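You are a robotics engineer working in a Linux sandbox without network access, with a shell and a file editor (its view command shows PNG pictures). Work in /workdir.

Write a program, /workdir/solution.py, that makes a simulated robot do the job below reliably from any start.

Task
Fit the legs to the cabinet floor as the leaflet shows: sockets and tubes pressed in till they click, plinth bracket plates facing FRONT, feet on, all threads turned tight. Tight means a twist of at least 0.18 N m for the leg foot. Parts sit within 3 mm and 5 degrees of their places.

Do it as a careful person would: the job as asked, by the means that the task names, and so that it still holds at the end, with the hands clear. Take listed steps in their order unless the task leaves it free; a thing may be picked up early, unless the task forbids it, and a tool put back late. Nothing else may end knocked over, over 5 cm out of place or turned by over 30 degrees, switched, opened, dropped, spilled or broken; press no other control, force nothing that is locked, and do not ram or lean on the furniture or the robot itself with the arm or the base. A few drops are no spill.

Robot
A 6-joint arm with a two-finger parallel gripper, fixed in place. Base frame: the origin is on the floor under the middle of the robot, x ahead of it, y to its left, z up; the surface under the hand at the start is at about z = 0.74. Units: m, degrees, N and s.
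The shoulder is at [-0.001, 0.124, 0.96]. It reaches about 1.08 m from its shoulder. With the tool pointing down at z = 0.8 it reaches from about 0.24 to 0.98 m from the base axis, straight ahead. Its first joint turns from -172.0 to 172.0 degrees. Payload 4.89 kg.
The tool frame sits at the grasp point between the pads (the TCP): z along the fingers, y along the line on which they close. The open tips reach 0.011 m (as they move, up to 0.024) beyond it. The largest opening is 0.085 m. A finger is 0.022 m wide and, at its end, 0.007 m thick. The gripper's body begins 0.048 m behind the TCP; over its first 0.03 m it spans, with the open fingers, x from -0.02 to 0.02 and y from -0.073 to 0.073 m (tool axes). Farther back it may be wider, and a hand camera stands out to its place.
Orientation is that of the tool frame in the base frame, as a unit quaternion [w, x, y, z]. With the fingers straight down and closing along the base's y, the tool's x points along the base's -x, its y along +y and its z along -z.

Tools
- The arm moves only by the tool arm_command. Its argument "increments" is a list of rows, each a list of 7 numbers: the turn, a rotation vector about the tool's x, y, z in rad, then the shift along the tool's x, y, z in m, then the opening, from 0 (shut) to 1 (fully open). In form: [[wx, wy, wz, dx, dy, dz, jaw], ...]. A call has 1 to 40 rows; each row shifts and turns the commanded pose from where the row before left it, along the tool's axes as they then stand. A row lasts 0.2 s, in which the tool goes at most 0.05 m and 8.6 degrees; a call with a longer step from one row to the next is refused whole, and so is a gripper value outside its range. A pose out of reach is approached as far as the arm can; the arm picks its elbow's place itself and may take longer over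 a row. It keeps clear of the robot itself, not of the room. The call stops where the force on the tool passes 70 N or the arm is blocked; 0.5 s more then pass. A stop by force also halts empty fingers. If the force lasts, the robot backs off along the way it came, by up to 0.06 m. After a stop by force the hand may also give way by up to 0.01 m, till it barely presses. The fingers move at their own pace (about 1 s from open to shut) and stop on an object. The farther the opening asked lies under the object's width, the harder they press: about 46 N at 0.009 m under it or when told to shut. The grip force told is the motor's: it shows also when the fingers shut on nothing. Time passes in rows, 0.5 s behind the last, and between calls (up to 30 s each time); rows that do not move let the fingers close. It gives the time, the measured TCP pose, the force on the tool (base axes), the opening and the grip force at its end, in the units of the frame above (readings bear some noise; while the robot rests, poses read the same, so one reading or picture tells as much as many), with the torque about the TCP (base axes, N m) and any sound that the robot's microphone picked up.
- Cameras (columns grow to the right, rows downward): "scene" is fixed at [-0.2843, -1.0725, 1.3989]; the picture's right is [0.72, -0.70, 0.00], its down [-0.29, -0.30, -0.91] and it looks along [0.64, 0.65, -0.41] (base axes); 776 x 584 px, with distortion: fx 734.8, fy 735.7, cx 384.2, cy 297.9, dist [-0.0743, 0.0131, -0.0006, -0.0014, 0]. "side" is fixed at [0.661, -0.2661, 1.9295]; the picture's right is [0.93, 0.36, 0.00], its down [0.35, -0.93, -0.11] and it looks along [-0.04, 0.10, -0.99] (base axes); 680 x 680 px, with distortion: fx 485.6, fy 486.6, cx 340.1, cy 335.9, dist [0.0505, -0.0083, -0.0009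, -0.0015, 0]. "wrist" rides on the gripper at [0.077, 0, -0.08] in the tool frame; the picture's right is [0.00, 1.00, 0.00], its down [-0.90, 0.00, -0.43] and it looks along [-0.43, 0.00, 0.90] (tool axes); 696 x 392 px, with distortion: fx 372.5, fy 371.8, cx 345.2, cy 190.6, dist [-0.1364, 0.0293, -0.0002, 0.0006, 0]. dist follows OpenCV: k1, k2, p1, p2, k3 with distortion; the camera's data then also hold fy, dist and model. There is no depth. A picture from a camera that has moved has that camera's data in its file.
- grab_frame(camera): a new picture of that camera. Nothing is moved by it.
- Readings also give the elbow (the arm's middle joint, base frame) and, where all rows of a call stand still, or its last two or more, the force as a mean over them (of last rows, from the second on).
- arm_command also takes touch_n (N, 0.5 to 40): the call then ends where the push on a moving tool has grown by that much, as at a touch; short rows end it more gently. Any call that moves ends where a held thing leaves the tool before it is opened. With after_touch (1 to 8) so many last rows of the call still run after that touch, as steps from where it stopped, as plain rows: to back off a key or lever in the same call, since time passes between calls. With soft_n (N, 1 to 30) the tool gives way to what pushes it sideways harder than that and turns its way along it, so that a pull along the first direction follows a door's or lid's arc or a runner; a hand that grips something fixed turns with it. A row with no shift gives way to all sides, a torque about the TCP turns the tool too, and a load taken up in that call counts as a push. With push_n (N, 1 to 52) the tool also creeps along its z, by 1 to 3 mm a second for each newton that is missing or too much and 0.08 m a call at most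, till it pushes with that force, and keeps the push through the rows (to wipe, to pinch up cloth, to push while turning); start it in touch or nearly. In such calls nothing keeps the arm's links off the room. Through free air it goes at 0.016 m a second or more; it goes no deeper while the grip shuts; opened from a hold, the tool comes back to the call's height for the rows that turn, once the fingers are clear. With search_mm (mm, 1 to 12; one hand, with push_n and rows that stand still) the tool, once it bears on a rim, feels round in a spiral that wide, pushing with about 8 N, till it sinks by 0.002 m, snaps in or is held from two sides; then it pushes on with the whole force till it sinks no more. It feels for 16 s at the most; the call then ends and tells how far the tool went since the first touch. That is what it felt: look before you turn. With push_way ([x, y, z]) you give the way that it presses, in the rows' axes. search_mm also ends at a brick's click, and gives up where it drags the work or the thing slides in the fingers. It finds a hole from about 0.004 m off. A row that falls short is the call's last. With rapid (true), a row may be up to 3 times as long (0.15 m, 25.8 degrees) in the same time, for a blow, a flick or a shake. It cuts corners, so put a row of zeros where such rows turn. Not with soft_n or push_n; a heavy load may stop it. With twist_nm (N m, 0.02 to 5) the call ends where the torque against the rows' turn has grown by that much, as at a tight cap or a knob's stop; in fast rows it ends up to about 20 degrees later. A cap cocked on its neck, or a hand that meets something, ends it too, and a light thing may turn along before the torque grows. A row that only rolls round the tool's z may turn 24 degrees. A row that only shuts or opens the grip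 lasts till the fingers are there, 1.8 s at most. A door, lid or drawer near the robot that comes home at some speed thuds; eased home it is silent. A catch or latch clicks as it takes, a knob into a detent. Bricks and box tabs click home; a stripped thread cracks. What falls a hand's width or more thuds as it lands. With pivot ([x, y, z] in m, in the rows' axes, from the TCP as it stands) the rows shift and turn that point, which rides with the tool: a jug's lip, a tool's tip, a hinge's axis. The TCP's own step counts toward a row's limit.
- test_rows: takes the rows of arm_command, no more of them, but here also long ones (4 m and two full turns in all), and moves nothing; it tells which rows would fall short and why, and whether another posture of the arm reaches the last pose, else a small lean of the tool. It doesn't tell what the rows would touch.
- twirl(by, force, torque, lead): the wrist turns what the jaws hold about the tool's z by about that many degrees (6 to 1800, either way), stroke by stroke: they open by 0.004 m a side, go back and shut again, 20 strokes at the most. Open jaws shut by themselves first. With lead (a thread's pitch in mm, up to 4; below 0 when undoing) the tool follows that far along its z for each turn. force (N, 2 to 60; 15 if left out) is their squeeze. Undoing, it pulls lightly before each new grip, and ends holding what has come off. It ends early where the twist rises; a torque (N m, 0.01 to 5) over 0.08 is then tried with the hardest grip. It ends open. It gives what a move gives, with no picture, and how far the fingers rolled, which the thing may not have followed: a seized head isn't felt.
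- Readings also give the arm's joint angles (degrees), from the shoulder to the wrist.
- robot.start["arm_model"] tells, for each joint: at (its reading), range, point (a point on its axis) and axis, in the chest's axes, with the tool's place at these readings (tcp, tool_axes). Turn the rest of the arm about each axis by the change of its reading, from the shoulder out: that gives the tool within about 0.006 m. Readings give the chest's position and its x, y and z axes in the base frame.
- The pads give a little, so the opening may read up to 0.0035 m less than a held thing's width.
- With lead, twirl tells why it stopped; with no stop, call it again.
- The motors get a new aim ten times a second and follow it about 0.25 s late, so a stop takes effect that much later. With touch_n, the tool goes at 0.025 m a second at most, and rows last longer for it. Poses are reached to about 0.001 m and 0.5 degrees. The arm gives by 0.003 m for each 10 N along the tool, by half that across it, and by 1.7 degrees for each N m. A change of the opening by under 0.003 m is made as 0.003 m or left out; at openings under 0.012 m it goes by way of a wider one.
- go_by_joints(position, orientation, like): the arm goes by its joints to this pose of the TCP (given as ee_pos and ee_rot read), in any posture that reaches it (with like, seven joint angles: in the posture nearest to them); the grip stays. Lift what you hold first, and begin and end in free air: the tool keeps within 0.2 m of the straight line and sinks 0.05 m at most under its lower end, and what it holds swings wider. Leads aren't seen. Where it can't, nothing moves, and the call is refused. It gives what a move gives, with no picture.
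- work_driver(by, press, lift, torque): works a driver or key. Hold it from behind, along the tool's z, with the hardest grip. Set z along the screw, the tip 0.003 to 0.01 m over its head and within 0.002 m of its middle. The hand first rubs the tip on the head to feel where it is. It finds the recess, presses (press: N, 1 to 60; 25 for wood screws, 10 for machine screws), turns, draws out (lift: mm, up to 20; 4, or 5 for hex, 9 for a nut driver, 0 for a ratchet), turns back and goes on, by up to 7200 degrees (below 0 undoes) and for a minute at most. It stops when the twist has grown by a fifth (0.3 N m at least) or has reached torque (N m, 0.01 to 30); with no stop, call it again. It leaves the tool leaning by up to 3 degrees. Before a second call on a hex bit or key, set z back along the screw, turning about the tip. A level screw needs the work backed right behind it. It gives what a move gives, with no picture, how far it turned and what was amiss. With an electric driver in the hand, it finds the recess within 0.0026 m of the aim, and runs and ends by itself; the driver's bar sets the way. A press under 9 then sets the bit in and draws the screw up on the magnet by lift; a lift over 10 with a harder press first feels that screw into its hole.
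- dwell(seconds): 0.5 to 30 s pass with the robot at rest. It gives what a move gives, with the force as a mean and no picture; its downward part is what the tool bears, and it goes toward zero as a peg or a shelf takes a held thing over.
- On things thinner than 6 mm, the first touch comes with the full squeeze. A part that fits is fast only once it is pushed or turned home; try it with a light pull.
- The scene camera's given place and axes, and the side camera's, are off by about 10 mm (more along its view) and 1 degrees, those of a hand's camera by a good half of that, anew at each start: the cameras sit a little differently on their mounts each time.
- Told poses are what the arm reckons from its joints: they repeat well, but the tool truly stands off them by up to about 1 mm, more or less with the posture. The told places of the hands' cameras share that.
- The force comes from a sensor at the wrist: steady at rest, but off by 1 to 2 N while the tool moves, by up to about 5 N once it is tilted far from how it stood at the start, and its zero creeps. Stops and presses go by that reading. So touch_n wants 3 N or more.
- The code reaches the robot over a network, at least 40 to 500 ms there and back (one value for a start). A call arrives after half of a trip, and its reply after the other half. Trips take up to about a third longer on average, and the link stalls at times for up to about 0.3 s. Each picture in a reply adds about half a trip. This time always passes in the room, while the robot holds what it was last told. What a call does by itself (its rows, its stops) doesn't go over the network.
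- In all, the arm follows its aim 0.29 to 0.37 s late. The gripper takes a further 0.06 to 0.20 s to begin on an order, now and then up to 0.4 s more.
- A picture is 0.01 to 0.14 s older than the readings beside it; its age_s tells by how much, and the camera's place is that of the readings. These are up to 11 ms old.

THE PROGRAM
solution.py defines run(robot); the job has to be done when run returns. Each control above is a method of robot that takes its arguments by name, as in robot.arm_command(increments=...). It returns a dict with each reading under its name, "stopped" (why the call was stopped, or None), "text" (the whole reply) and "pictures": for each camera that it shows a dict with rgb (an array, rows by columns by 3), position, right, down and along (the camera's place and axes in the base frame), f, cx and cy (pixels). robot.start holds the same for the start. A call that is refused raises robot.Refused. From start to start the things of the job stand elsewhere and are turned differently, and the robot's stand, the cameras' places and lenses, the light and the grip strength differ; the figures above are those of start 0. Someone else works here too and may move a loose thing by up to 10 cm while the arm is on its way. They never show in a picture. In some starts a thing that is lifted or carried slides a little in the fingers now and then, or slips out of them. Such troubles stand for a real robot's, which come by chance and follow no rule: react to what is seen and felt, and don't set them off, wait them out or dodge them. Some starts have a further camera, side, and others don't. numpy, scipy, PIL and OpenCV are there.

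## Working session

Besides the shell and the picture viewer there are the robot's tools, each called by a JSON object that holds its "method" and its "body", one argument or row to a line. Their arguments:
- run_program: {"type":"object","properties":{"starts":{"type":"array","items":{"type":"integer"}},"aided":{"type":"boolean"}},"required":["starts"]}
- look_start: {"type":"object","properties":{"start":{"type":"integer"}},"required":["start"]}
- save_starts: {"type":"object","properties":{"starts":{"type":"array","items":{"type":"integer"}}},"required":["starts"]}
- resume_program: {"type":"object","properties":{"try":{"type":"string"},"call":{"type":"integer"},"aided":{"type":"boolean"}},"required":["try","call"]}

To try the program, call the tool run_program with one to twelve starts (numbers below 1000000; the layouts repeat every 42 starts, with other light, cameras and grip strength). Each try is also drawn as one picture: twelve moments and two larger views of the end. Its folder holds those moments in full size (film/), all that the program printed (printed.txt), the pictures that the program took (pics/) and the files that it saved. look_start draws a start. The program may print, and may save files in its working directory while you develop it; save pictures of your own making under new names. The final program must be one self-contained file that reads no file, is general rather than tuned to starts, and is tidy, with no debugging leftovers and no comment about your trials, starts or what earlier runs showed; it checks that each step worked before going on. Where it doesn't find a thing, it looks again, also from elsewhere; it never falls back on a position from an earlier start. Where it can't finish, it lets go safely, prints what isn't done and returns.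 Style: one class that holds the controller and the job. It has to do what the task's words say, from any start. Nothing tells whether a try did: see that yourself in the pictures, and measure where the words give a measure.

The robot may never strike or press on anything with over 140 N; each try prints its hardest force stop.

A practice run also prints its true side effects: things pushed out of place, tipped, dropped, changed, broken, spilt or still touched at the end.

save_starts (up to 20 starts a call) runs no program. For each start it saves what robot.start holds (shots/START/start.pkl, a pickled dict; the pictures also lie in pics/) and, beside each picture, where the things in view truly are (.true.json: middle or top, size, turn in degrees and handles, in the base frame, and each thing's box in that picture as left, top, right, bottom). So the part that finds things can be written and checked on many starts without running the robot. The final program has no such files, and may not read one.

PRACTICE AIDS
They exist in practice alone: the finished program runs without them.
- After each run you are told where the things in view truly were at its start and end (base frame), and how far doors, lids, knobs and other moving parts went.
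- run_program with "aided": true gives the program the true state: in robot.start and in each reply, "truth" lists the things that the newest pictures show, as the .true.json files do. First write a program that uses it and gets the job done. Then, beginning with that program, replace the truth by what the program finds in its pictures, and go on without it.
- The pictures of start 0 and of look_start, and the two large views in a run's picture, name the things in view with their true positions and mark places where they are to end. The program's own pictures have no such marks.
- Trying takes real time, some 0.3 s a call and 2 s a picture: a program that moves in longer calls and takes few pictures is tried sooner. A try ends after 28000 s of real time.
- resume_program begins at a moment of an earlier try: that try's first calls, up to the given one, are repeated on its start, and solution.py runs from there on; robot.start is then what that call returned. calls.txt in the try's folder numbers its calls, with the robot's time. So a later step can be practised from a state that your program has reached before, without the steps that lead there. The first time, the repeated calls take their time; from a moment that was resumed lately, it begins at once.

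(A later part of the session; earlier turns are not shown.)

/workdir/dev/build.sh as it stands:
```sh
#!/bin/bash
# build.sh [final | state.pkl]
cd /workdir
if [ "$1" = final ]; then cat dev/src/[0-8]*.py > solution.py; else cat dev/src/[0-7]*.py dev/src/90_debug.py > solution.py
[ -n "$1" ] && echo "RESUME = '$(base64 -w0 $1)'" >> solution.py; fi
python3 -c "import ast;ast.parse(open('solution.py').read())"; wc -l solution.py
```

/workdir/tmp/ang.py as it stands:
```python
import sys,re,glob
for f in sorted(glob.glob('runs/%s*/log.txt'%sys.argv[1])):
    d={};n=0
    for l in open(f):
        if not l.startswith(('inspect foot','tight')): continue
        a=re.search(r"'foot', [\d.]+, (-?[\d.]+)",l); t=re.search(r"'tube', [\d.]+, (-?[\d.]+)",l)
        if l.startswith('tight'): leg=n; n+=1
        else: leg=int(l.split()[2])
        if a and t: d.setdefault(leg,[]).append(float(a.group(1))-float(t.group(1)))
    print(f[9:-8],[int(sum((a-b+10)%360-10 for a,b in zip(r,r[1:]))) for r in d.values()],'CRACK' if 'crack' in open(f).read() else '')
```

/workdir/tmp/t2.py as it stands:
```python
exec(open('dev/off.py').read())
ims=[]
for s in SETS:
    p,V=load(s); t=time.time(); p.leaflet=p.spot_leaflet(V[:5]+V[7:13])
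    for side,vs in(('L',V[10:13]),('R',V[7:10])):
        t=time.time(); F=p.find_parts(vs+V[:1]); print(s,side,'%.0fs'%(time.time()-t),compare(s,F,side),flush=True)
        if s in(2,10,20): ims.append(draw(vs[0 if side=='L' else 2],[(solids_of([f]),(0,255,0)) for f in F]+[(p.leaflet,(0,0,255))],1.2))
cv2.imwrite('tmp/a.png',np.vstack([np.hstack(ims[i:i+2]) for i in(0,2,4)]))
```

```bash
cd /workdir; python3 tmp/t2.py > tmp/t2n.out 2>&1; sed 's#/0.0##g' tmp/t2n.out | grep -o -E '^[0-9]+ [LR]|b[0-9]+( BAD\[[^]]*\]-?[0-9]+)?|MISS [a-z ]+' | tr '\n' ' '; dev/build.sh
```

```text
2 L b10 b10 2 R b24 b24 5 L b9 5 R b24 b20 8 L b10 b10 8 R b24 b24 10 L b10 b10 10 R b24 b24 14 L b10 14 R b24 b24 17 L b10 17 R b24 b24 20 L b10 b10 20 R b24 b24 21 L b10 b10 21 R b24 b24 22 L b10 b10 22 R b24 b24 23 L b10 b10 23 R b24 b24 26 L b10 26 R b24 b21 29 L b10 b10 29 R b24 b24 1482 solution.py
```

{"method": "run_program", "body": {
  "starts": [25,27,29,9,4,6,7,22],
  "aided": true
}}

```text
start 25: the program ran to its end; ended at 1798 s after 693 calls; force stops 0; side effects: none; picture: runs/020_start25/film.png
truly, at the start (base frame, m): plinth bracket middle [0.769, 0.33, 0.749], turned 2.0 degrees; plinth bracket middle [0.859, 0.273, 0.749], turned 7.0 degrees; leg socket middle [0.209, 0.654, 0.773], turned -45.0 degrees; leg tube middle [0.427, 0.696, 0.787], turned -43.0 degrees; leg foot middle [0.6, 0.159, 0.764], turned 159.0 degrees; leg socket middle [0.272, 0.718, 0.773], turned -45.0 degrees; leg tube middle [0.344, 0.763, 0.757], turned 114.0 degrees; leg foot middle [0.434, 0.295, 0.764], turned -100.0 degrees; leg socket middle [0.272, 0.59, 0.773], turned -45.0 degrees; leg tube middle [0.582, 0.816, 0.757], turned 69.0 degrees; leg foot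 middle [0.756, 0.039, 0.764], turned -9.0 degrees; leg socket middle [0.336, 0.654, 0.773], turned -45.0 degrees; leg tube middle [0.506, 0.76, 0.787], turned -73.0 degrees; leg foot middle [0.829, 0.132, 0.764], turned 156.0 degrees; cabinet floor middle [0.541, 0.47, 0.749], turned -45.0 degrees
truly, at the end (base frame, m): plinth bracket middle [0.576, 0.313, 0.794], turned -42.0 degrees; plinth bracket middle [0.384, 0.505, 0.794], turned -44.0 degrees; leg socket middle [0.579, 0.317, 0.765], turned -39.0 degrees; leg tube middle [0.509, 0.629, 0.811], turned -37.0 degrees; leg foot middle [0.579, 0.317, 0.86], turned -167.0 degrees; leg socket middle [0.509, 0.629, 0.765], turned -44.0 degrees; leg tube middle [0.388, 0.509, 0.811], turned 61.0 degrees; leg foot middle [0.388, 0.509, 0.86], turned -99.0 degrees; leg socket middle [0.7, 0.438, 0.765], turned -49.0 degrees; leg tube middle [0.579, 0.317, 0.811], turned -11.0 degrees; leg foot middle [0.509, 0.629, 0.86], turned 0.0 degrees; leg socket middle [0.388, 0.509, 0.765], turned -53.0 degrees; leg tube middle [0.7, 0.438, 0.811], turned -75.0 degrees; leg foot middle [0.7, 0.438, 0.86], turned 154.0 degrees; cabinet floor middle [0.54, 0.47, 0.749], turned -45.0 degrees
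front left foot: the fingers missed the part
All four legs are fitted.
real 2488 s, clock 1798, calls 693

start 27: the program ran to its end; ended at 1913 s after 663 calls; force stops 0; side effects: none; picture: runs/020_start27/film.png
truly, at the start (base frame, m): plinth bracket middle [0.648, 0.394, 0.749], turned 93.0 degrees; plinth bracket middle [0.784, 0.264, 0.749], turned 174.0 degrees; leg socket middle [0.067, 0.725, 0.773], turned -45.0 degrees; leg tube middle [0.405, 0.795, 0.787], turned -20.0 degrees; leg foot middle [0.756, 0.493, 0.764], turned -101.0 degrees; leg socket middle [0.131, 0.788, 0.773], turned -45.0 degrees; leg tube middle [0.267, 0.747, 0.787], turned -55.0 degrees; leg foot middle [0.242, 0.386, 0.764], turned -48.0 degrees; leg socket middle [0.131, 0.661, 0.773], turned -45.0 degrees; leg tube middle [0.309, 0.807, 0.787], turned -78.0 degrees; leg foot middle [0.434, 0.111, 0.764], turned -165.0 degrees; leg socket middle [0.194, 0.725, 0.773], turned -45.0 degrees; leg tube middle [0.362, 0.964, 0.757], turned 95.0 degrees; leg foot middle [0.677, 0.137, 0.764], turned -80.0 degrees; cabinet floor middle [0.4, 0.541, 0.749], turned -45.0 degrees
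truly, at the end (base frame, m): plinth bracket middle [0.435, 0.384, 0.794], turned -45.0 degrees; plinth bracket middle [0.244, 0.576, 0.794], turned -45.0 degrees; leg socket middle [0.559, 0.509, 0.765], turned -48.0 degrees; leg tube middle [0.368, 0.7, 0.811], turned -15.0 degrees; leg foot middle [0.368, 0.7, 0.86], turned -87.0 degrees; leg socket middle [0.248, 0.58, 0.765], turned -54.0 degrees; leg tube middle [0.248, 0.58, 0.811], turned -61.0 degrees; leg foot middle [0.559, 0.509, 0.86], turned -48.0 degrees; leg socket middle [0.368, 0.7, 0.765], turned -40.0 degrees; leg tube middle [0.559, 0.509, 0.811], turned -84.0 degrees; leg foot middle [0.439, 0.389, 0.86], turned -78.0 degrees; leg socket middle [0.439, 0.389, 0.766], turned -38.0 degrees; leg tube middle [0.439, 0.389, 0.811], turned -131.0 degrees; leg foot middle [0.248, 0.58, 0.86], turned -74.0 degrees; cabinet floor middle [0.4, 0.541, 0.749], turned -45.0 degrees
rear left foot: the fingers missed the part
All four legs are fitted.
real 2441 s, clock 1912, calls 663

start 29: the program ran to its end; ended at 1680 s after 632 calls; force stops 1, the hardest at 70 N; side effects: none; picture: runs/020_start29/film.png
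truly, at the start (base frame, m): plinth bracket middle [0.904, 0.127, 0.749], turned -33.0 degrees; plinth bracket middle [1.019, 0.136, 0.749], turned 155.0 degrees; leg socket middle [0.35, 0.442, 0.773], turned -45.0 degrees; leg tube middle [0.534, 0.524, 0.787], turned -37.0 degrees; leg foot middle [1.086, 0.204, 0.764], turned 36.0 degrees; leg socket middle [0.414, 0.506, 0.773], turned -45.0 degrees; leg tube middle [0.461, 0.607, 0.787], turned -44.0 degrees; leg foot middle [0.612, 0.02, 0.764], turned -171.0 degrees; leg socket middle [0.414, 0.378, 0.773], turned -45.0 degrees; leg tube middle [0.6, 0.55, 0.757], turned -57.0 degrees; leg foot middle [0.989, -0.077, 0.764], turned 102.0 degrees; leg socket middle [0.477, 0.442, 0.773], turned -45.0 degrees; leg tube middle [0.591, 0.681, 0.787], turned -51.0 degrees; leg foot middle [0.764, -0.141, 0.764], turned -36.0 degrees; cabinet floor middle [0.682, 0.258, 0.749], turned -45.0 degrees
truly, at the end (base frame, m): plinth bracket middle [0.526, 0.291, 0.794], turned -45.0 degrees; plinth bracket middle [0.717, 0.102, 0.794], turned -46.0 degrees; leg socket middle [0.53, 0.296, 0.765], turned -55.0 degrees; leg tube middle [0.53, 0.296, 0.811], turned -41.0 degrees; leg foot middle [0.722, 0.106, 0.86], turned 31.0 degrees; leg socket middle [0.65, 0.417, 0.765], turned -45.0 degrees; leg tube middle [0.841, 0.227, 0.811], turned -48.0 degrees; leg foot middle [0.841, 0.227, 0.86], turned -164.0 degrees; leg socket middle [0.841, 0.227, 0.765], turned -52.0 degrees; leg tube middle [0.722, 0.106, 0.811], turned 47.0 degrees; leg foot middle [0.53, 0.296, 0.86], turned 112.0 degrees; leg socket middle [0.722, 0.106, 0.766], turned -50.0 degrees; leg tube middle [0.65, 0.417, 0.811], turned -51.0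 degrees; leg foot middle [0.65, 0.417, 0.86], turned -33.0 degrees; cabinet floor middle [0.682, 0.258, 0.749], turned -45.0 degrees
front right tube: the tube slipped out of the grip
All four legs are fitted.
real 2340 s, clock 1680, calls 632

start 9: the program ran to its end; ended at 1652 s after 626 calls; force stops 0; side effects: none; picture: runs/020_start9/film.png
truly, at the start (base frame, m): plinth bracket middle [0.795, 0.232, 0.749], turned 8.0 degrees; plinth bracket middle [0.969, 0.234, 0.749], turned -53.0 degrees; leg socket middle [0.209, 0.583, 0.773], turned -45.0 degrees; leg tube middle [0.431, 0.631, 0.787], turned -30.0 degrees; leg foot middle [0.529, -0.021, 0.764], turned 159.0 degrees; leg socket middle [0.272, 0.647, 0.773], turned -45.0 degrees; leg tube middle [0.309, 0.706, 0.787], turned -20.0 degrees; leg foot middle [0.949, 0.106, 0.764], turned 143.0 degrees; leg socket middle [0.272, 0.52, 0.773], turned -45.0 degrees; leg tube middle [0.476, 0.744, 0.787], turned -37.0 degrees; leg foot middle [0.711, -0.08, 0.764], turned -165.0 degrees; leg socket middle [0.336, 0.583, 0.773], turned -45.0 degrees; leg tube middle [0.563, 0.754, 0.787], turned -27.0 degrees; leg foot middle [0.599, 0.162, 0.765], turned -136.0 degrees
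truly, at the end (base frame, m): plinth bracket middle [0.384, 0.434, 0.794], turned -46.0 degrees; plinth bracket middle [0.575, 0.243, 0.794], turned -48.0 degrees; leg socket middle [0.7, 0.367, 0.765], turned -52.0 degrees; leg tube middle [0.389, 0.438, 0.811], turned -37.0 degrees; leg foot middle [0.7, 0.367, 0.86], turned 159.0 degrees; leg socket middle [0.509, 0.558, 0.765], turned -46.0 degrees; leg tube middle [0.7, 0.367, 0.811], turned -22.0 degrees; leg foot middle [0.389, 0.438, 0.86], turned 144.0 degrees; leg socket middle [0.58, 0.247, 0.765], turned -45.0 degrees; leg tube middle [0.509, 0.558, 0.811], turned -33.0 degrees; leg foot middle [0.509, 0.558, 0.86], turned -148.0 degrees; leg socket middle [0.389, 0.438, 0.766], turned -55.0 degrees; leg tube middle [0.58, 0.247, 0.811], turned -26.0 degrees; leg foot middle [0.58, 0.247, 0.86], turned 109.0 degrees; cabinet floor middle [0.541, 0.399, 0.749], turned -45.0 degrees
All four legs are fitted.
real 2285 s, clock 1651, calls 626

start 4: the program ran to its end; ended at 1520 s after 602 calls; force stops 0; side effects: none; picture: runs/020_start4/film.png
truly, at the start (base frame, m): plinth bracket middle [0.746, 0.28, 0.749], turned -61.0 degrees; plinth bracket middle [0.825, 0.202, 0.749], turned 149.0 degrees; leg socket middle [0.209, 0.583, 0.773], turned -45.0 degrees; leg tube middle [0.366, 0.652, 0.787], turned -44.0 degrees; leg foot middle [0.635, 0.064, 0.764], turned 57.0 degrees; leg socket middle [0.272, 0.647, 0.773], turned -45.0 degrees; leg tube middle [0.304, 0.715, 0.787], turned -72.0 degrees; leg foot middle [0.725, 0.194, 0.768], turned -45.0 degrees; leg socket middle [0.272, 0.52, 0.773], turned -45.0 degrees; leg tube middle [0.46, 0.72, 0.757],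 turned -118.0 degrees; leg foot middle [0.882, 0.067, 0.764], turned -146.0 degrees; leg socket middle [0.336, 0.583, 0.773], turned -45.0 degrees; leg tube middle [0.545, 0.776, 0.787], turned -34.0 degrees; leg foot middle [0.683, -0.053, 0.764], turned -164.0 degrees; cabinet floor middle [0.541, 0.4, 0.749], turned -45.0 degrees
truly, at the end (base frame, m): plinth bracket middle [0.576, 0.243, 0.794], turned -43.0 degrees; plinth bracket middle [0.385, 0.435, 0.794], turned -46.0 degrees; leg socket middle [0.7, 0.367, 0.765], turned -52.0 degrees; leg tube middle [0.51, 0.558, 0.811], turned -48.0 degrees; leg foot middle [0.579, 0.247, 0.86], turned 71.0 degrees; leg socket middle [0.51, 0.558, 0.765], turned -58.0 degrees; leg tube middle [0.7, 0.367, 0.811], turned -81.0 degrees; leg foot middle [0.7, 0.367, 0.86], turned -43.0 degrees; leg socket middle [0.579, 0.247, 0.765], turned -47.0 degrees; leg tube middle [0.579, 0.247, 0.811], turned 17.0 degrees; leg foot middle [0.389, 0.439, 0.86], turned -142.0 degrees; leg socket middle [0.389, 0.439, 0.766], turned -52.0 degrees; leg tube middle [0.389, 0.439, 0.811], turned -37.0 degrees; leg foot middle [0.51, 0.558, 0.86], turned -157.0 degrees; cabinet floor middle [0.541, 0.399, 0.749], turned -45.0 degrees
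All four legs are fitted.
real 2073 s, clock 1520, calls 602

start 6: the program ran to its end; ended at 1979 s after 697 calls; force stops 0; side effects: none; picture: runs/020_start6/film.png
truly, at the start (base frame, m): plinth bracket middle [0.857, 0.392, 0.749], turned 43.0 degrees; plinth bracket middle [0.922, 0.292, 0.749], turned -69.0 degrees; leg socket middle [0.244, 0.689, 0.773], turned -45.0 degrees; leg tube middle [0.418, 0.751, 0.787], turned -11.0 degrees; leg foot middle [0.667, 0.171, 0.764], turned 38.0 degrees; leg socket middle [0.308, 0.753, 0.773], turned -45.0 degrees; leg tube middle [0.342, 0.842, 0.787], turned -32.0 degrees; leg foot middle [0.76, 0.301, 0.768], turned -45.0 degrees; leg socket middle [0.308, 0.626, 0.773], turned -45.0 degrees; leg tube middle [0.535, 0.785, 0.787], turned -61.0 degrees; leg foot middle [0.836, 0.122, 0.764], turned -76.0 degrees; leg socket middle [0.371, 0.689, 0.773], turned -45.0 degrees; leg tube middle [0.444, 0.881, 0.757], turned -48.0 degrees; leg foot middle [0.982, 0.364, 0.764], turned 30.0 degrees
truly, at the end (base frame, m): plinth bracket middle [0.42, 0.541, 0.794], turned -46.0 degrees; plinth bracket middle [0.61, 0.348, 0.794], turned -45.0 degrees; leg socket middle [0.735, 0.473, 0.765], turned -48.0 degrees; leg tube middle [0.424, 0.545, 0.811], turned 131.0 degrees; leg foot middle [0.424, 0.545, 0.86], turned 46.0 degrees; leg socket middle [0.424, 0.545, 0.766], turned -62.0 degrees; leg tube middle [0.545, 0.665, 0.811], turned -40.0 degrees; leg foot middle [0.545, 0.665, 0.86], turned -36.0 degrees; leg socket middle [0.545, 0.665, 0.765], turned -55.0 degrees; leg tube middle [0.735, 0.473, 0.811], turned -66.0 degrees; leg foot middle [0.735, 0.473, 0.86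], turned -69.0 degrees; leg socket middle [0.614, 0.353, 0.765], turned -49.0 degrees; leg tube middle [0.614, 0.353, 0.811], turned 135.0 degrees; leg foot middle [0.614, 0.353, 0.86], turned 36.0 degrees; cabinet floor middle [0.576, 0.506, 0.749], turned -45.0 degrees
rear left tube: the tube slipped out of the grip
front left bracket: the bracket slipped out of the grip
All four legs are fitted.
real 2576 s, clock 1979, calls 697

start 7: the program ran to its end; ended at 1646 s after 611 calls; force stops 0; side effects: none; picture: runs/020_start7/film.png
truly, at the start (base frame, m): plinth bracket middle [0.871, 0.222, 0.749], turned -12.0 degrees; plinth bracket middle [0.95, 0.068, 0.749], turned -24.0 degrees; leg socket middle [0.279, 0.513, 0.773], turned -45.0 degrees; leg tube middle [0.523, 0.559, 0.787], turned -59.0 degrees; leg foot middle [0.922, -0.039, 0.764], turned 63.0 degrees; leg socket middle [0.343, 0.576, 0.773], turned -45.0 degrees; leg tube middle [0.407, 0.651, 0.757], turned 125.0 degrees; leg foot middle [0.795, 0.124, 0.768], turned -45.0 degrees; leg socket middle [0.343, 0.449, 0.773], turned -45.0 degrees; leg tube middle [0.604, 0.605, 0.787], turned -56.0 degrees; leg foot middle [0.515, 0.079, 0.764], turned 8.0 degrees; leg socket middle [0.407, 0.513, 0.773], turned -45.0 degrees; leg tube middle [0.57, 0.693, 0.757], turned -105.0 degrees; leg foot middle [0.657, 0.032, 0.759], turned 129.0 degrees; cabinet floor middle [0.612, 0.329, 0.749], turned -45.0 degrees
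truly, at the end (base frame, m): plinth bracket middle [0.454, 0.363, 0.794], turned -47.0 degrees; plinth bracket middle [0.647, 0.173, 0.794], turned -46.0 degrees; leg socket middle [0.579, 0.487, 0.765], turned -51.0 degrees; leg tube middle [0.771, 0.297, 0.811], turned -58.0 degrees; leg foot middle [0.579, 0.487, 0.86], turned 78.0 degrees; leg socket middle [0.771, 0.297, 0.765], turned -42.0 degrees; leg tube middle [0.651, 0.177, 0.811], turned -179.0 degrees; leg foot middle [0.771, 0.297, 0.86], turned -31.0 degrees; leg socket middle [0.459, 0.367, 0.765], turned -49.0 degrees; leg tube middle [0.579, 0.487, 0.811], turned -52.0 degrees; leg foot middle [0.459, 0.367, 0.86], turned 9.0 degrees; leg socket middle [0.651, 0.177, 0.766], turned -48.0 degrees; leg tube middle [0.459, 0.367, 0.811], turned -157.0 degrees; leg foot middle [0.651, 0.177, 0.86], turned -83.0 degrees; cabinet floor middle [0.611, 0.328, 0.749], turned -45.0 degrees
All four legs are fitted.
real 2330 s, clock 1646, calls 611

start 22: the program ran to its end; ended at 1679 s after 625 calls; force stops 0; side effects: none; picture: runs/020_start22/film.png
truly, at the start (base frame, m): plinth bracket middle [0.786, 0.387, 0.749], turned -157.0 degrees; plinth bracket middle [0.822, 0.262, 0.749], turned 99.0 degrees; leg socket middle [0.209, 0.654, 0.773], turned -45.0 degrees; leg tube middle [0.558, 0.713, 0.787], turned -19.0 degrees; leg foot middle [0.923, 0.342, 0.764], turned 139.0 degrees; leg socket middle [0.272, 0.718, 0.773], turned -45.0 degrees; leg tube middle [0.299, 0.828, 0.757], turned -97.0 degrees; leg foot middle [0.845, 0.461, 0.764], turned -16.0 degrees; leg socket middle [0.272, 0.59, 0.773], turned -45.0 degrees; leg tube middle [0.462, 0.744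, 0.757], turned 166.0 degrees; leg foot middle [0.65, 0.059, 0.764], turned 105.0 degrees; leg socket middle [0.336, 0.654, 0.773], turned -45.0 degrees; leg tube middle [0.466, 0.88, 0.757], turned -131.0 degrees; leg foot middle [0.879, 0.171, 0.764], turned 46.0 degrees; cabinet floor middle [0.541, 0.47, 0.749], turned -45.0 degrees
truly, at the end (base frame, m): plinth bracket middle [0.384, 0.505, 0.794], turned -46.0 degrees; plinth bracket middle [0.575, 0.314, 0.794], turned -45.0 degrees; leg socket middle [0.7, 0.438, 0.765], turned -45.0 degrees; leg tube middle [0.51, 0.629, 0.811], turned -21.0 degrees; leg foot middle [0.7, 0.438, 0.86], turned 140.0 degrees; leg socket middle [0.58, 0.318, 0.766], turned -66.0 degrees; leg tube middle [0.58, 0.318, 0.811], turned -18.0 degrees; leg foot middle [0.389, 0.509, 0.86], turned -11.0 degrees; leg socket middle [0.51, 0.629, 0.765], turned -48.0 degrees; leg tube middle [0.7, 0.438, 0.811], turned -159.0 degrees; leg foot middle [0.58, 0.317, 0.861], turned -91.0 degrees; leg socket middle [0.389, 0.509, 0.765], turned -47.0 degrees; leg tube middle [0.389, 0.509, 0.811], turned 43.0 degrees; leg foot middle [0.51, 0.629, 0.86], turned 55.0 degrees; cabinet floor middle [0.541, 0.47, 0.749], turned -45.0 degrees
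rear left foot: the fingers missed the part
All four legs are fitted.
real 2326 s, clock 1679, calls 625
```

```bash
cd /workdir && python tmp/ang.py 020 2>&1 | tail -40; wc -l dev/src/*; cat dev/build.sh
```

```text
start22 [1072, 1071, 1071, 1073] 
start25 [1074, 1073, 1072, 1073] 
start27 [1072, 1072, 1072, 1071] 
start29 [1075, 1073, 1072, 1071] 
start4 [1074, 1072, 1071, 1071] 
start6 [1073, 1072, 1074, 1074] 
start7 [1071, 1072, 1075, 1073] 
start9 [1070, 1074, 1072, 1073] 
  100 dev/src/00_head.py
  151 dev/src/10_geometry.py
  189 dev/src/20_models.py
  125 dev/src/30_move.py
  307 dev/src/40_see.py
  116 dev/src/45_look.py
  102 dev/src/50_plan.py
  116 dev/src/60_handle.py
  183 dev/src/70_job.py
    4 dev/src/80_run.py
   93 dev/src/90_debug.py
 1486 total
#!/bin/bash
# build.sh [final | state.pkl]
cd /workdir
if [ "$1" = final ]; then cat dev/src/[0-8]*.py > solution.py; else cat dev/src/[0-7]*.py dev/src/90_debug.py > solution.py
[ -n "$1" ] && echo "RESUME = '$(base64 -w0 $1)'" >> solution.py; fi
python3 -c "import ast;ast.parse(open('solution.py').read())"; wc -l solution.py
```

```bash
cd /workdir && cat dev/src/00_head.py dev/src/10_geometry.py dev/src/20_models.py
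```

```text
"""Fits sockets, tubes, plinth brackets and feet to a cabinet floor.

Poses are 4 x 4 matrices in the base frame. The bench frame lies on the table under the middle
of the cabinet floor, with x pointing away from FRONT. A part's z is its axis, upward as fitted.
"""
from functools import lru_cache
from itertools import compress, product
from types import SimpleNamespace as Record

import cv2
import numpy as np
from scipy.ndimage import binary_fill_holes, gaussian_filter1d
from scipy.optimize import least_squares
from scipy.spatial.transform import Rotation

TABLE = 0.74
FLOOR = np.array([0.280, 0.364, 0.018])
HOLES = [(0.09, 0.135), (0.09, -0.135), (-0.08, 0.135), (-0.08, -0.135)]
FRONT_LEGS = (2, 3)
TRAYS = [(-0.06, 0.32), (-0.06, -0.32)]

SHOULDER = np.array([0.06, 0.0, 0.96])
UPPER_ARM, FOREARM, SIDE_STEP, WRIST, HAND = 0.425, 0.392, 0.134, 0.100, 0.242
JOINT_LOW = np.radians([-165, -85, 8, -60, 14, -173])
JOINT_HIGH = np.radians([165, 110, 158, 265, 166, 173])
DOWN = np.diag([-1.0, 1.0, -1.0, 1.0])
FULL_OPEN = 0.085
GIVE = np.array([0.00015, 0.00015, 0.00028])


def shift(x=0.0, y=0.0, z=0.0):
    pose = np.eye(4)
    pose[:3, 3] = x, y, z
    return pose


def turn(axis, degrees):
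    i, j = {"x": (1, 2), "y": (2, 0), "z": (0, 1)}[axis]
    c, s = np.cos(np.radians(degrees)), np.sin(np.radians(degrees))
    pose = np.eye(4)
    pose[i, i], pose[i, j], pose[j, i], pose[j, j] = c, -s, s, c
    return pose


def motion(vector):
    """The pose given by a shift and a rotation vector."""
    pose = shift(*vector[:3])
    pose[:3, :3] = cv2.Rodrigues(np.array(vector[3:6], float))[0]
    return pose


def nudged(pose, vector):
    """The pose shifted, and turned about its own origin, along the base's axes."""
    moved = pose.copy()
    moved[:3, :3] = motion(vector)[:3, :3] @ pose[:3, :3]
    moved[:3, 3] += vector[:3]
    return moved


def swivelled(pose, degrees):
    """The pose turned about the upright through its origin."""
    return nudged(pose, [0, 0, 0, 0, 0, np.radians(degrees)])


def apply(pose, points):
    return np.asarray(points) @ pose[:3, :3].T + pose[:3, 3]


def heading(pose, axis=0):
    return np.degrees(np.arctan2(pose[1, axis], pose[0, axis]))


def lean(pose):
    return np.degrees(np.arccos(np.clip(pose[2, 2], -1, 1)))


def unit(vector):
    return vector / np.linalg.norm(vector, axis=-1, keepdims=True)


def inward(point):
    """The level direction from the point to the arm's first axis."""
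    return unit((SHOULDER - point) * [1, 1, 0])


def wrapped(degrees):
    return (degrees + 180) % 360 - 180


def ramp(value, zero, one):
    return np.clip((value - zero) / (one - zero), 0, 1)


def levelled(pose):
    """The pose of a round part, turned about its axis so that its y lies level."""
    return shift(*pose[:3, 3]) @ turn("z", heading(pose, 2)) @ turn("y", lean(pose))


inverse = np.linalg.inv
CAMERA = shift(0.077, 0, -0.08) @ turn("y", -25.46) @ turn("z", 90)


# ---------------------------------------------------------------------------------- shapes

def box(x, y, z, frame=np.eye(4)):
    """A solid between these bounds of the frame."""
    bounds = np.array([x, y, z], float)
    half = np.ptp(bounds, axis=1) / 2
    return Record(pose=frame @ shift(*bounds.mean(1)), half=half, round=False,
                  points=half * list(product((-1, 1), repeat=3)))


def circle(radius, z=0.0, count=36):
    angle = np.arange(count) * 2 * np.pi / count
    return np.c_[radius * np.cos(angle), radius * np.sin(angle), np.full(count, z)]


def lathed(*profile):
    """A convex solid round the z axis through these (radius, z), from the bottom up."""
    radius = max(profile)[0]
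    solid = box((-radius, radius), (-radius, radius), (profile[0][1], profile[-1][1]))
    solid.points = np.vstack([circle(r, z - solid.pose[2, 3]) for r, z in profile])
    solid.round = True
    return solid


def cylinder(radius, bottom, top):
    return lathed((radius, bottom), (radius, top))


def placed(solids, pose):
    return [Record(**{**vars(solid), "pose": pose @ solid.pose}) for solid in solids]


def corners(solid):
    """The points whose convex hull is the solid."""
    return apply(solid.pose, solid.points)


def skin(solids, spacing):
    """Points spread over the surfaces of the solids."""
    found = []
    for solid in solids:
        x, y, z = (np.linspace(-half, half, int(2 * half / spacing) + 2) for half in solid.half)
        points = np.array(list(product(x, y, z)))
        points = points[np.isclose(np.abs(points), solid.half).any(1)]
        if solid.round:
            points[:, :2] *= (np.abs(points[:, :2]).max(1) / (np.hypot(*points.T[:2]) + 1e-9))[:, None]
        found.append(apply(solid.pose, points))
    return np.vstack(found)


def distance(solid, points):
    """Signed distance of the points from the solid."""
    local = np.abs((points - solid.pose[:3, 3]) @ solid.pose[:3, :3])
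    beyond = local - solid.half
    if solid.round:
        beyond = np.c_[np.hypot(local[:, 0], local[:, 1]) - solid.half[0], beyond[:, 2]]
    return np.linalg.norm(np.maximum(beyond, 0), axis=1) + np.minimum(beyond.max(1), 0)


def gathered(solids):
    """The solids with their bounding boxes."""
    bounds = np.array([(corners(solid).min(0), corners(solid).max(0)) for solid in solids])
    return Record(solids=solids, low=bounds[:, 0], high=bounds[:, 1])


def balls(points, radius):
    return np.c_[points, np.full(len(points), radius)]


def clearance(things, body, pose=np.eye(4), enough=0.025):
    """How far a body made of balls stays from the gathered things."""
    points, radii = apply(pose, body[:, :3]), body[:, 3]
    reach = radii.max() + enough
    near = ((things.low < points.max(0) + reach) & (things.high > points.min(0) - reach)).all(1)
    return min([enough] + [(distance(things.solids[i], points) - radii).min() for i in np.flatnonzero(near)])


# ------------------------------------------------------------------------------ kinematics

def joints(pose, spare=0.0):
    """The joint angles for a tool pose, or None where they come nearer to their ends than spare."""
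    x, y, z = pose[:3, 3] - HAND * pose[:3, 2] - SHOULDER
    if np.hypot(x, y) < 0.22:
        return None
    pan = np.arctan2(y, x) - np.arcsin(SIDE_STEP / np.hypot(x, y))
    m = turn("z", -np.degrees(pan)) @ pose @ DOWN
    pitch = np.arctan2(m[0, 2], m[2, 2])
    out = np.sqrt(x * x + y * y - SIDE_STEP ** 2) - WRIST * np.cos(pitch)
    up = z + WRIST * np.sin(pitch)
    bend = (out ** 2 + up ** 2 - UPPER_ARM ** 2 - FOREARM ** 2) / (2 * UPPER_ARM * FOREARM)
    if abs(bend) > 1:
        return None
    elbow = np.arccos(bend)
    lift = np.arctan2(out, up) - np.arctan2(FOREARM * np.sin(elbow), UPPER_ARM + FOREARM * bend)
    q = np.array([pan, lift, elbow, lift + elbow - pitch,
                  np.arccos(np.clip(-m[1, 2], -1, 1)), -np.arctan2(m[1, 0], m[1, 1])])
    return q if (q >= JOINT_LOW + spare).all() and (q <= JOINT_HIGH - spare).all() else None


def arm_frames(q):
    """The frames of the elbow, the forearm's end and the tool."""
    pan, lift, bend, pitch, swing, roll = np.degrees(q)
    elbow = shift(*SHOULDER) @ turn("z", pan) @ turn("y", lift) @ shift(z=UPPER_ARM) @ turn("y", bend)
    wrist = elbow @ shift(z=FOREARM) @ turn("y", -pitch)
    tool = wrist @ shift(WRIST, SIDE_STEP) @ turn("x", 90 - swing) @ DOWN @ turn("z", roll) @ shift(z=HAND)
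    return elbow, wrist, tool


def difference(start, end):
    """The turn and the shift from one pose to another, in the first one's axes."""
    step = inverse(start) @ end
    return Rotation.from_matrix(step[:3, :3]).as_rotvec(), step[:3, 3]


def line(start, end, step=0.04, degrees=8):
    """Poses along the straight way from start (left out) to end."""
    spin, way = difference(start, end)
    count = int(max(np.linalg.norm(way) / step, np.degrees(np.linalg.norm(spin)) / degrees)) + 1
    return [start @ motion(np.r_[way, spin] * (i + 1) / count) for i in range(count)]


def swing(start, end):
    """Tool poses along the straight way in joint space from start (left out) to end."""
    count = int(np.abs(end - start) @ [24, 22, 14, 0, 0, 0] / 2 + np.abs(end - start)[3:].max() * 5) + 1
    poses = [arm_frames(start + (end - start) * i / count)[2] for i in range(count + 1)]
    while any(len(line(a, b, 0.046)) > 1 for a, b in zip(poses, poses[1:])):
        count += 1 + count // 8
        poses = [arm_frames(start + (end - start) * i / count)[2] for i in range(count + 1)]
    return poses[1:]


# -------------------------------------------------------------------------------- pictures

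def project(view, points, camera=None):
    camera = view.pose if camera is None else camera
    local = (np.asarray(points, float) - camera[:3, 3]) @ camera[:3, :3]
    depth = np.maximum(local[..., 2], 0.005)
    x, y = local[..., 0] / depth, local[..., 1] / depth
    k1, k2, p1, p2, k3 = view.dist
    r = np.minimum(x * x + y * y, 2.0)
    gain = 1 + r * (k1 + r * (k2 + r * k3)) + 2 * (p1 * y + p2 * x).clip(-0.05, 0.05)
    return np.stack([x * gain + p2 * r, y * gain + p1 * r], -1) * view.focal + view.centre


def sample(image, pixels, outside=0.0):
    count = pixels.size // 2
    grid = np.resize(np.clip(pixels, -9, 9999).astype(np.float32), (count // 256 + 1, 256, 2))
    values = cv2.remap(image, grid, None, cv2.INTER_LINEAR, borderValue=outside)
    return values.ravel()[:count].reshape(pixels.shape[:-1])


def hull(view, solid):
    """The solid's outline, anticlockwise in the picture's axes: points and their pixels."""
    points = corners(solid)
    pixels = project(view, points).astype(np.float32)
    order = cv2.convexHull(pixels, returnPoints=False).ravel()
    return points[order], pixels[order]


def paint(image, view, solids, value=1):
    for solid in solids:
        if apply(inverse(view.pose), solid.pose[:3, 3])[2] > 0.02:
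            cv2.fillConvexPoly(image, (hull(view, solid)[1] * 8).astype(np.int32), value, shift=3)
    return image


def cover(view, solids, margin=0):
    """The pixels that the solids cover."""
    mask = paint(np.zeros(view.rgb.shape[:2], np.uint8), view, solids)
    return cv2.dilate(mask, np.ones((2 * margin + 1,) * 2, np.uint8)) > 0


def outline(view, solids, spacing=3.0):
    """Points on the joint outline of the solids, with their outward normals in the picture."""
    hulls = [hull(view, solid) for solid in solids]
    found = []
    for index, (points, pixels) in enumerate(hulls):
        sides = np.roll(pixels, -1, 0) - pixels
        lengths = np.linalg.norm(sides, axis=1) + 1e-6
        along = np.r_[0, np.cumsum(lengths)]
        place = np.interp(np.arange(0.5, along[-1], max(spacing, along[-1] / 150)), along, np.arange(len(along)))
        side = np.minimum(place.astype(int), len(points) - 1)
        spots = points[side] + (np.roll(points, -1, 0) - points)[side] * (place - side)[:, None]
        normals = (sides[:, ::-1] * [1, -1] / lengths[:, None])[side]
        probes = project(view, spots) + 1.5 * normals
        free = np.ones(len(spots), bool)
        for _, other in hulls[:index] + hulls[index + 1:]:
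            outward = (np.roll(other, -1, 0) - other)[:, ::-1] * [1, -1]
            free &= (probes @ outward.T > (other * outward).sum(1)).any(1)
        found.append(np.c_[spots, normals][free])
    found = np.vstack(found)
    return found[:, :3], found[:, 3:]


def find_edges(view, points, normals, colour, outer, reach):
    """The pixels at which edges truly run, and whether each was found. Outer ones end the colour."""
    steps = np.arange(-reach - 3, reach + 3.1, 0.5)
    pixels = project(view, points)
    probes = pixels[:, None] + steps[:, None] * normals[:, None]
    rise = np.hypot(*(gaussian_filter1d(sample(image, probes), 1.5, axis=1, order=1)
                      for image in (view.shade, view.tint)))
    leaves = -gaussian_filter1d(sample(view.colours[colour], probes), 3.0, axis=1, order=1)
    leaves[outer:] = 0.05
    strength = np.sqrt(rise) * np.clip(leaves * 12, 0.15, 1) * np.exp(-0.5 * (steps / reach) ** 2)
    strength[sample(view.hidden, probes, 1.0) > 0] = 0
    rows, best = np.arange(len(points)), strength[:, 6:-6].argmax(1) + 6
    for _ in range(4):
        best += rise[rows[:, None], best[:, None] + [-1, 0, 1]].argmax(1) - 1
    before, peak, after = (rise[rows, best + k] for k in (-1, 0, 1))
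    offset = steps[best] + 0.25 * np.clip((after - before) / (abs(2 * peak - before - after) + 1e-9), -1, 1)
    return pixels + offset[:, None] * normals, strength[rows, best] > 0.018


# --------------------------------------------------------------------- parts, bench and hand

# Each part has its origin on its axis at half height.
#   shade: its range of brightness beside the bench's wood; marks: discs of other shades on its top
#   rests: how it can lie on the bench; relays: how it may be put down for a new grip
#   seat: height of its origin over the floor as fitted
#   entry, loose: how far over the seat it meets its mate, and where it is let go
#   holds: where it can be pinched, as (frame, width, turns of the hand about the frame's z, cost)
ANY_TURN = tuple(range(0, 360, 15))
PARTS = {
    "socket": Record(
        solids=[cylinder(0.0075, -0.0195, -0.0075), cylinder(0.029, -0.0075, -0.0035),
                cylinder(0.022, -0.0035, 0.0195)],
        colour="grey", rim="dark", shade=(0, 0.45), marks=[],
        rests=[turn("y", tilt) for tilt in (0, 29, 107, 180)], relays=[turn("y", 29), turn("y", 107)],
        top=0.0195, seat=0.0075, entry=0.012, loose=0.005,
        holds=[(shift(z=0.012), 0.044, ANY_TURN, 0), (shift(z=-0.0055), 0.058, ANY_TURN, 1)]),
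    "tube": Record(
        solids=[cylinder(0.017, -0.0475, 0.0475)],
        colour="grey", rim="mid", shade=(0.42, 1.0), marks=[(cylinder(0.0133, 0.0475, 0.0475), (0, 0.5))],
        rests=[turn("y", tilt) for tilt in (0, 90, 180)], relays=[turn("y", 0), turn("y", 90)],
        top=0.0475, seat=0.0525, entry=0.022, loose=0.001,
        holds=[(shift(z=z), 0.034, ANY_TURN, 8 * abs(z - 0.022)) for z in (0.034, 0.022, 0.01, -0.004, -0.02, -0.034)]),
    "bracket": Record(
        solids=[cylinder(0.022, -0.009, 0.009), box((-0.030, -0.020), (-0.0055, 0.0055), (-0.008, 0.008)),
                box((-0.033, -0.030), (-0.024, 0.024), (-0.0085, 0.0085))],
        colour="orange", rim="orange", shade=(0, 2), marks=[(cylinder(0.0176, 0.009, 0.009), (0, 2))],
        rests=[turn("y", 0), turn("y", -90), turn("x", 90)], relays=[turn("y", 0)],
        top=0.009, seat=0.036, entry=0.073, loose=0.011,
        holds=[(shift(z=0.003), 0.044, (0, 180), 0), (shift(z=0.003), 0.044, (12, 168, 192, 348), 0.2),
               (shift(z=0.003), 0.044, (24, 156, 204, 336), 0.6), (shift(-0.0055, 0, 0.003), 0.055, (90, 270), 0.3)]),
    "foot": Record(
        solids=[lathed((0.009, -0.024), (0.0114, -0.0203), (0.0114, -0.0014)), cylinder(0.02, -0.0014, 0.006),
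                lathed((0.02, 0.006), (0.027, 0.0118), (0.027, 0.0228), (0.0257, 0.024))],
        colour="grey", rim="dark", shade=(0.12, 0.55),
        marks=[(cylinder(0.022, 0.024, 0.024), (0.5, 1.1)), (cylinder(0.012, 0.024, 0.024), (0.2, 0.65))],
        rests=[turn("y", tilt) for tilt in (0, 66, 36, 180)], relays=[turn("y", tilt) for tilt in (0, 66, 80)],
        top=0.024, seat=0.1025, entry=0.0215, loose=0.0145,
        holds=[(shift(z=0.018), 0.054, ANY_TURN, 0), (shift(z=-0.016), 0.022, ANY_TURN, 2),
               (shift(-0.004) @ turn("x", 90), 0.048, (0, 180), 1),
               (shift(-0.025, 0, 0.0113) @ turn("x", 90), 0.0254, (0, 180), 1.5)]),
}
FLOOR_TOP = Record(solids=[box((-FLOOR[0] / 2, FLOOR[0] / 2), (-FLOOR[1] / 2, FLOOR[1] / 2), (0, 0))],
                   rim="white", marks=[], top=0)
STAND_OFF, LIFT, HOVER, RELEASE = 0.075, 0.03, 0.025, 0.01
PALM, TIP_SPREAD = 0.048, 0.036
PITCH, TIGHT, FIRM = 0.005, 0.22, 0.30
LYING_SLACK = (0.01, 0.01, 0.001, 8, 8, 15)
FLAT_SLACK = (0.005, 0.005, 0.0002, 0.05, 0.05, 10)
IN_TRAY = {"socket": 0.0075, "foot": 0.002}
TRAY_TOP = 0.026
BOARD = box((-FLOOR[0] / 2, FLOOR[0] / 2), (-FLOOR[1] / 2, FLOOR[1] / 2), (0, FLOOR[2]))
FIXTURES = [BOARD, box((-0.157, 0.157), (-0.04, 0.04), (0, 0.012)), box((-0.04, 0.04), (-0.199, 0.199), (0, 0.012)),
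            *(box((x - 0.085, x + 0.085), (y - 0.085, y + 0.085), (0, TRAY_TOP)) for x, y in TRAYS)]
TRAY_HOLES = [(x + dx, y + dy) for x, y in TRAYS for dx, dy in product((-0.045, 0.045), repeat=2)]
TOP = box((-0.435, 0.465), (-0.65, 0.65), (-0.1, 0))
WALLS = [box((0.465, 0.8), (-2, 2), (-1, 2)), box((-2, 2), (0.68, 1), (-1, 2))]
SHEET = box((0, 0.297), (-0.21, 0.21), (-0.003, 0), turn("y", -63))
LEAFLET = [SHEET, box((0, 0.195), (-0.21, 0.21), (0, 0.004)),
           box((0.05, 0.2), (-0.19, 0.19), (-0.08, 0), turn("y", -63))]


def tip_reach(opening):
    """How far the fingertips stand beyond the TCP."""
    return np.sqrt(0.05715 ** 2 - (opening / 2 - 0.0049) ** 2) - 0.0325


def fingers(opening):
    half, tip = opening / 2, tip_reach(opening)
    return [box((-width, width), side * (half + np.array(y)), z) for side in (-1, 1) for width, y, z in (
        (0.011, (0, 0.007), (tip - 0.038, tip)),
        (0.008, (0.007, 0.0135), (tip - 0.044, tip - 0.008)),
        (0.018, (0, 0.032), (tip - 0.075, tip - 0.043)))]


@lru_cache(maxsize=None)
def finger_balls(opening):
    palm = box((-0.02, 0.02), (-0.035, 0.035), (-0.06, -0.045))
    return balls(skin(fingers(opening) + [palm], 0.006), 0)


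HAND_BALLS = balls(skin([
    cylinder(0.039, -0.16, -0.085), box((-0.02, 0.02), (-0.066, 0.066), (-0.105, -0.062)),
    box((0.03, 0.102), (-0.025, 0.025), (-0.14, -0.085)), box((-0.057, -0.03), (-0.017, 0.017), (-0.132, -0.085))
], 0.014), 0.005)


def arm_balls(q):
    elbow, wrist, tool = arm_frames(q)
    return balls(np.vstack([apply(frame, np.linspace(start, end, 8)) for frame, start, end in (
        (elbow, (0, 0, 0), (0, 0, FOREARM)), (wrist, (0, -0.03, 0), (0, SIDE_STEP, 0)),
        (wrist, (-0.03, SIDE_STEP, 0), (WRIST, SIDE_STEP, 0)), (tool, (0, 0, -HAND - 0.03), (0, 0, -0.18)))]), 0.06)


@lru_cache(maxsize=None)
def grips(kind):
    """The ways to pinch a part: tool poses in its frame, their widths and how awkward they are."""
    found = []
    for frame, width, yaws, cost in PARTS[kind].holds:
        for tilt, (depth, more) in product(range(-170, 181, 10), ((0.012, 0), (0.008, 0.3), (0.004, 1.5))):
            pose = DOWN @ turn("y", tilt) @ shift(z=depth - tip_reach(width))
            found += [(frame @ turn("z", yaw) @ pose, width, cost + more) for yaw in yaws]
    return [np.array(column) for column in zip(*found)]


def facing(model, pose, view):
    """The marks on the part's top, if the view shows that side."""
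    return model.marks if unit(apply(inverse(pose), view.pose[:3, 3]) - [0, 0, model.top])[2] > 0.2 else []


def resting_height(kind, pose):
    """How far the part's origin lies over its lowest point."""
    return pose[2, 3] - min(corners(solid)[:, 2].min() for solid in placed(PARTS[kind].solids, pose))


def solids_of(parts):
    return [solid for part in parts for solid in placed(PARTS[part.kind].solids, part.pose)]


def gap(one, other):
    return np.linalg.norm(one[:3, 3] - other[:3, 3])


def twist(one, other):
    return np.degrees(np.linalg.norm(difference(one, other)[0]))
```

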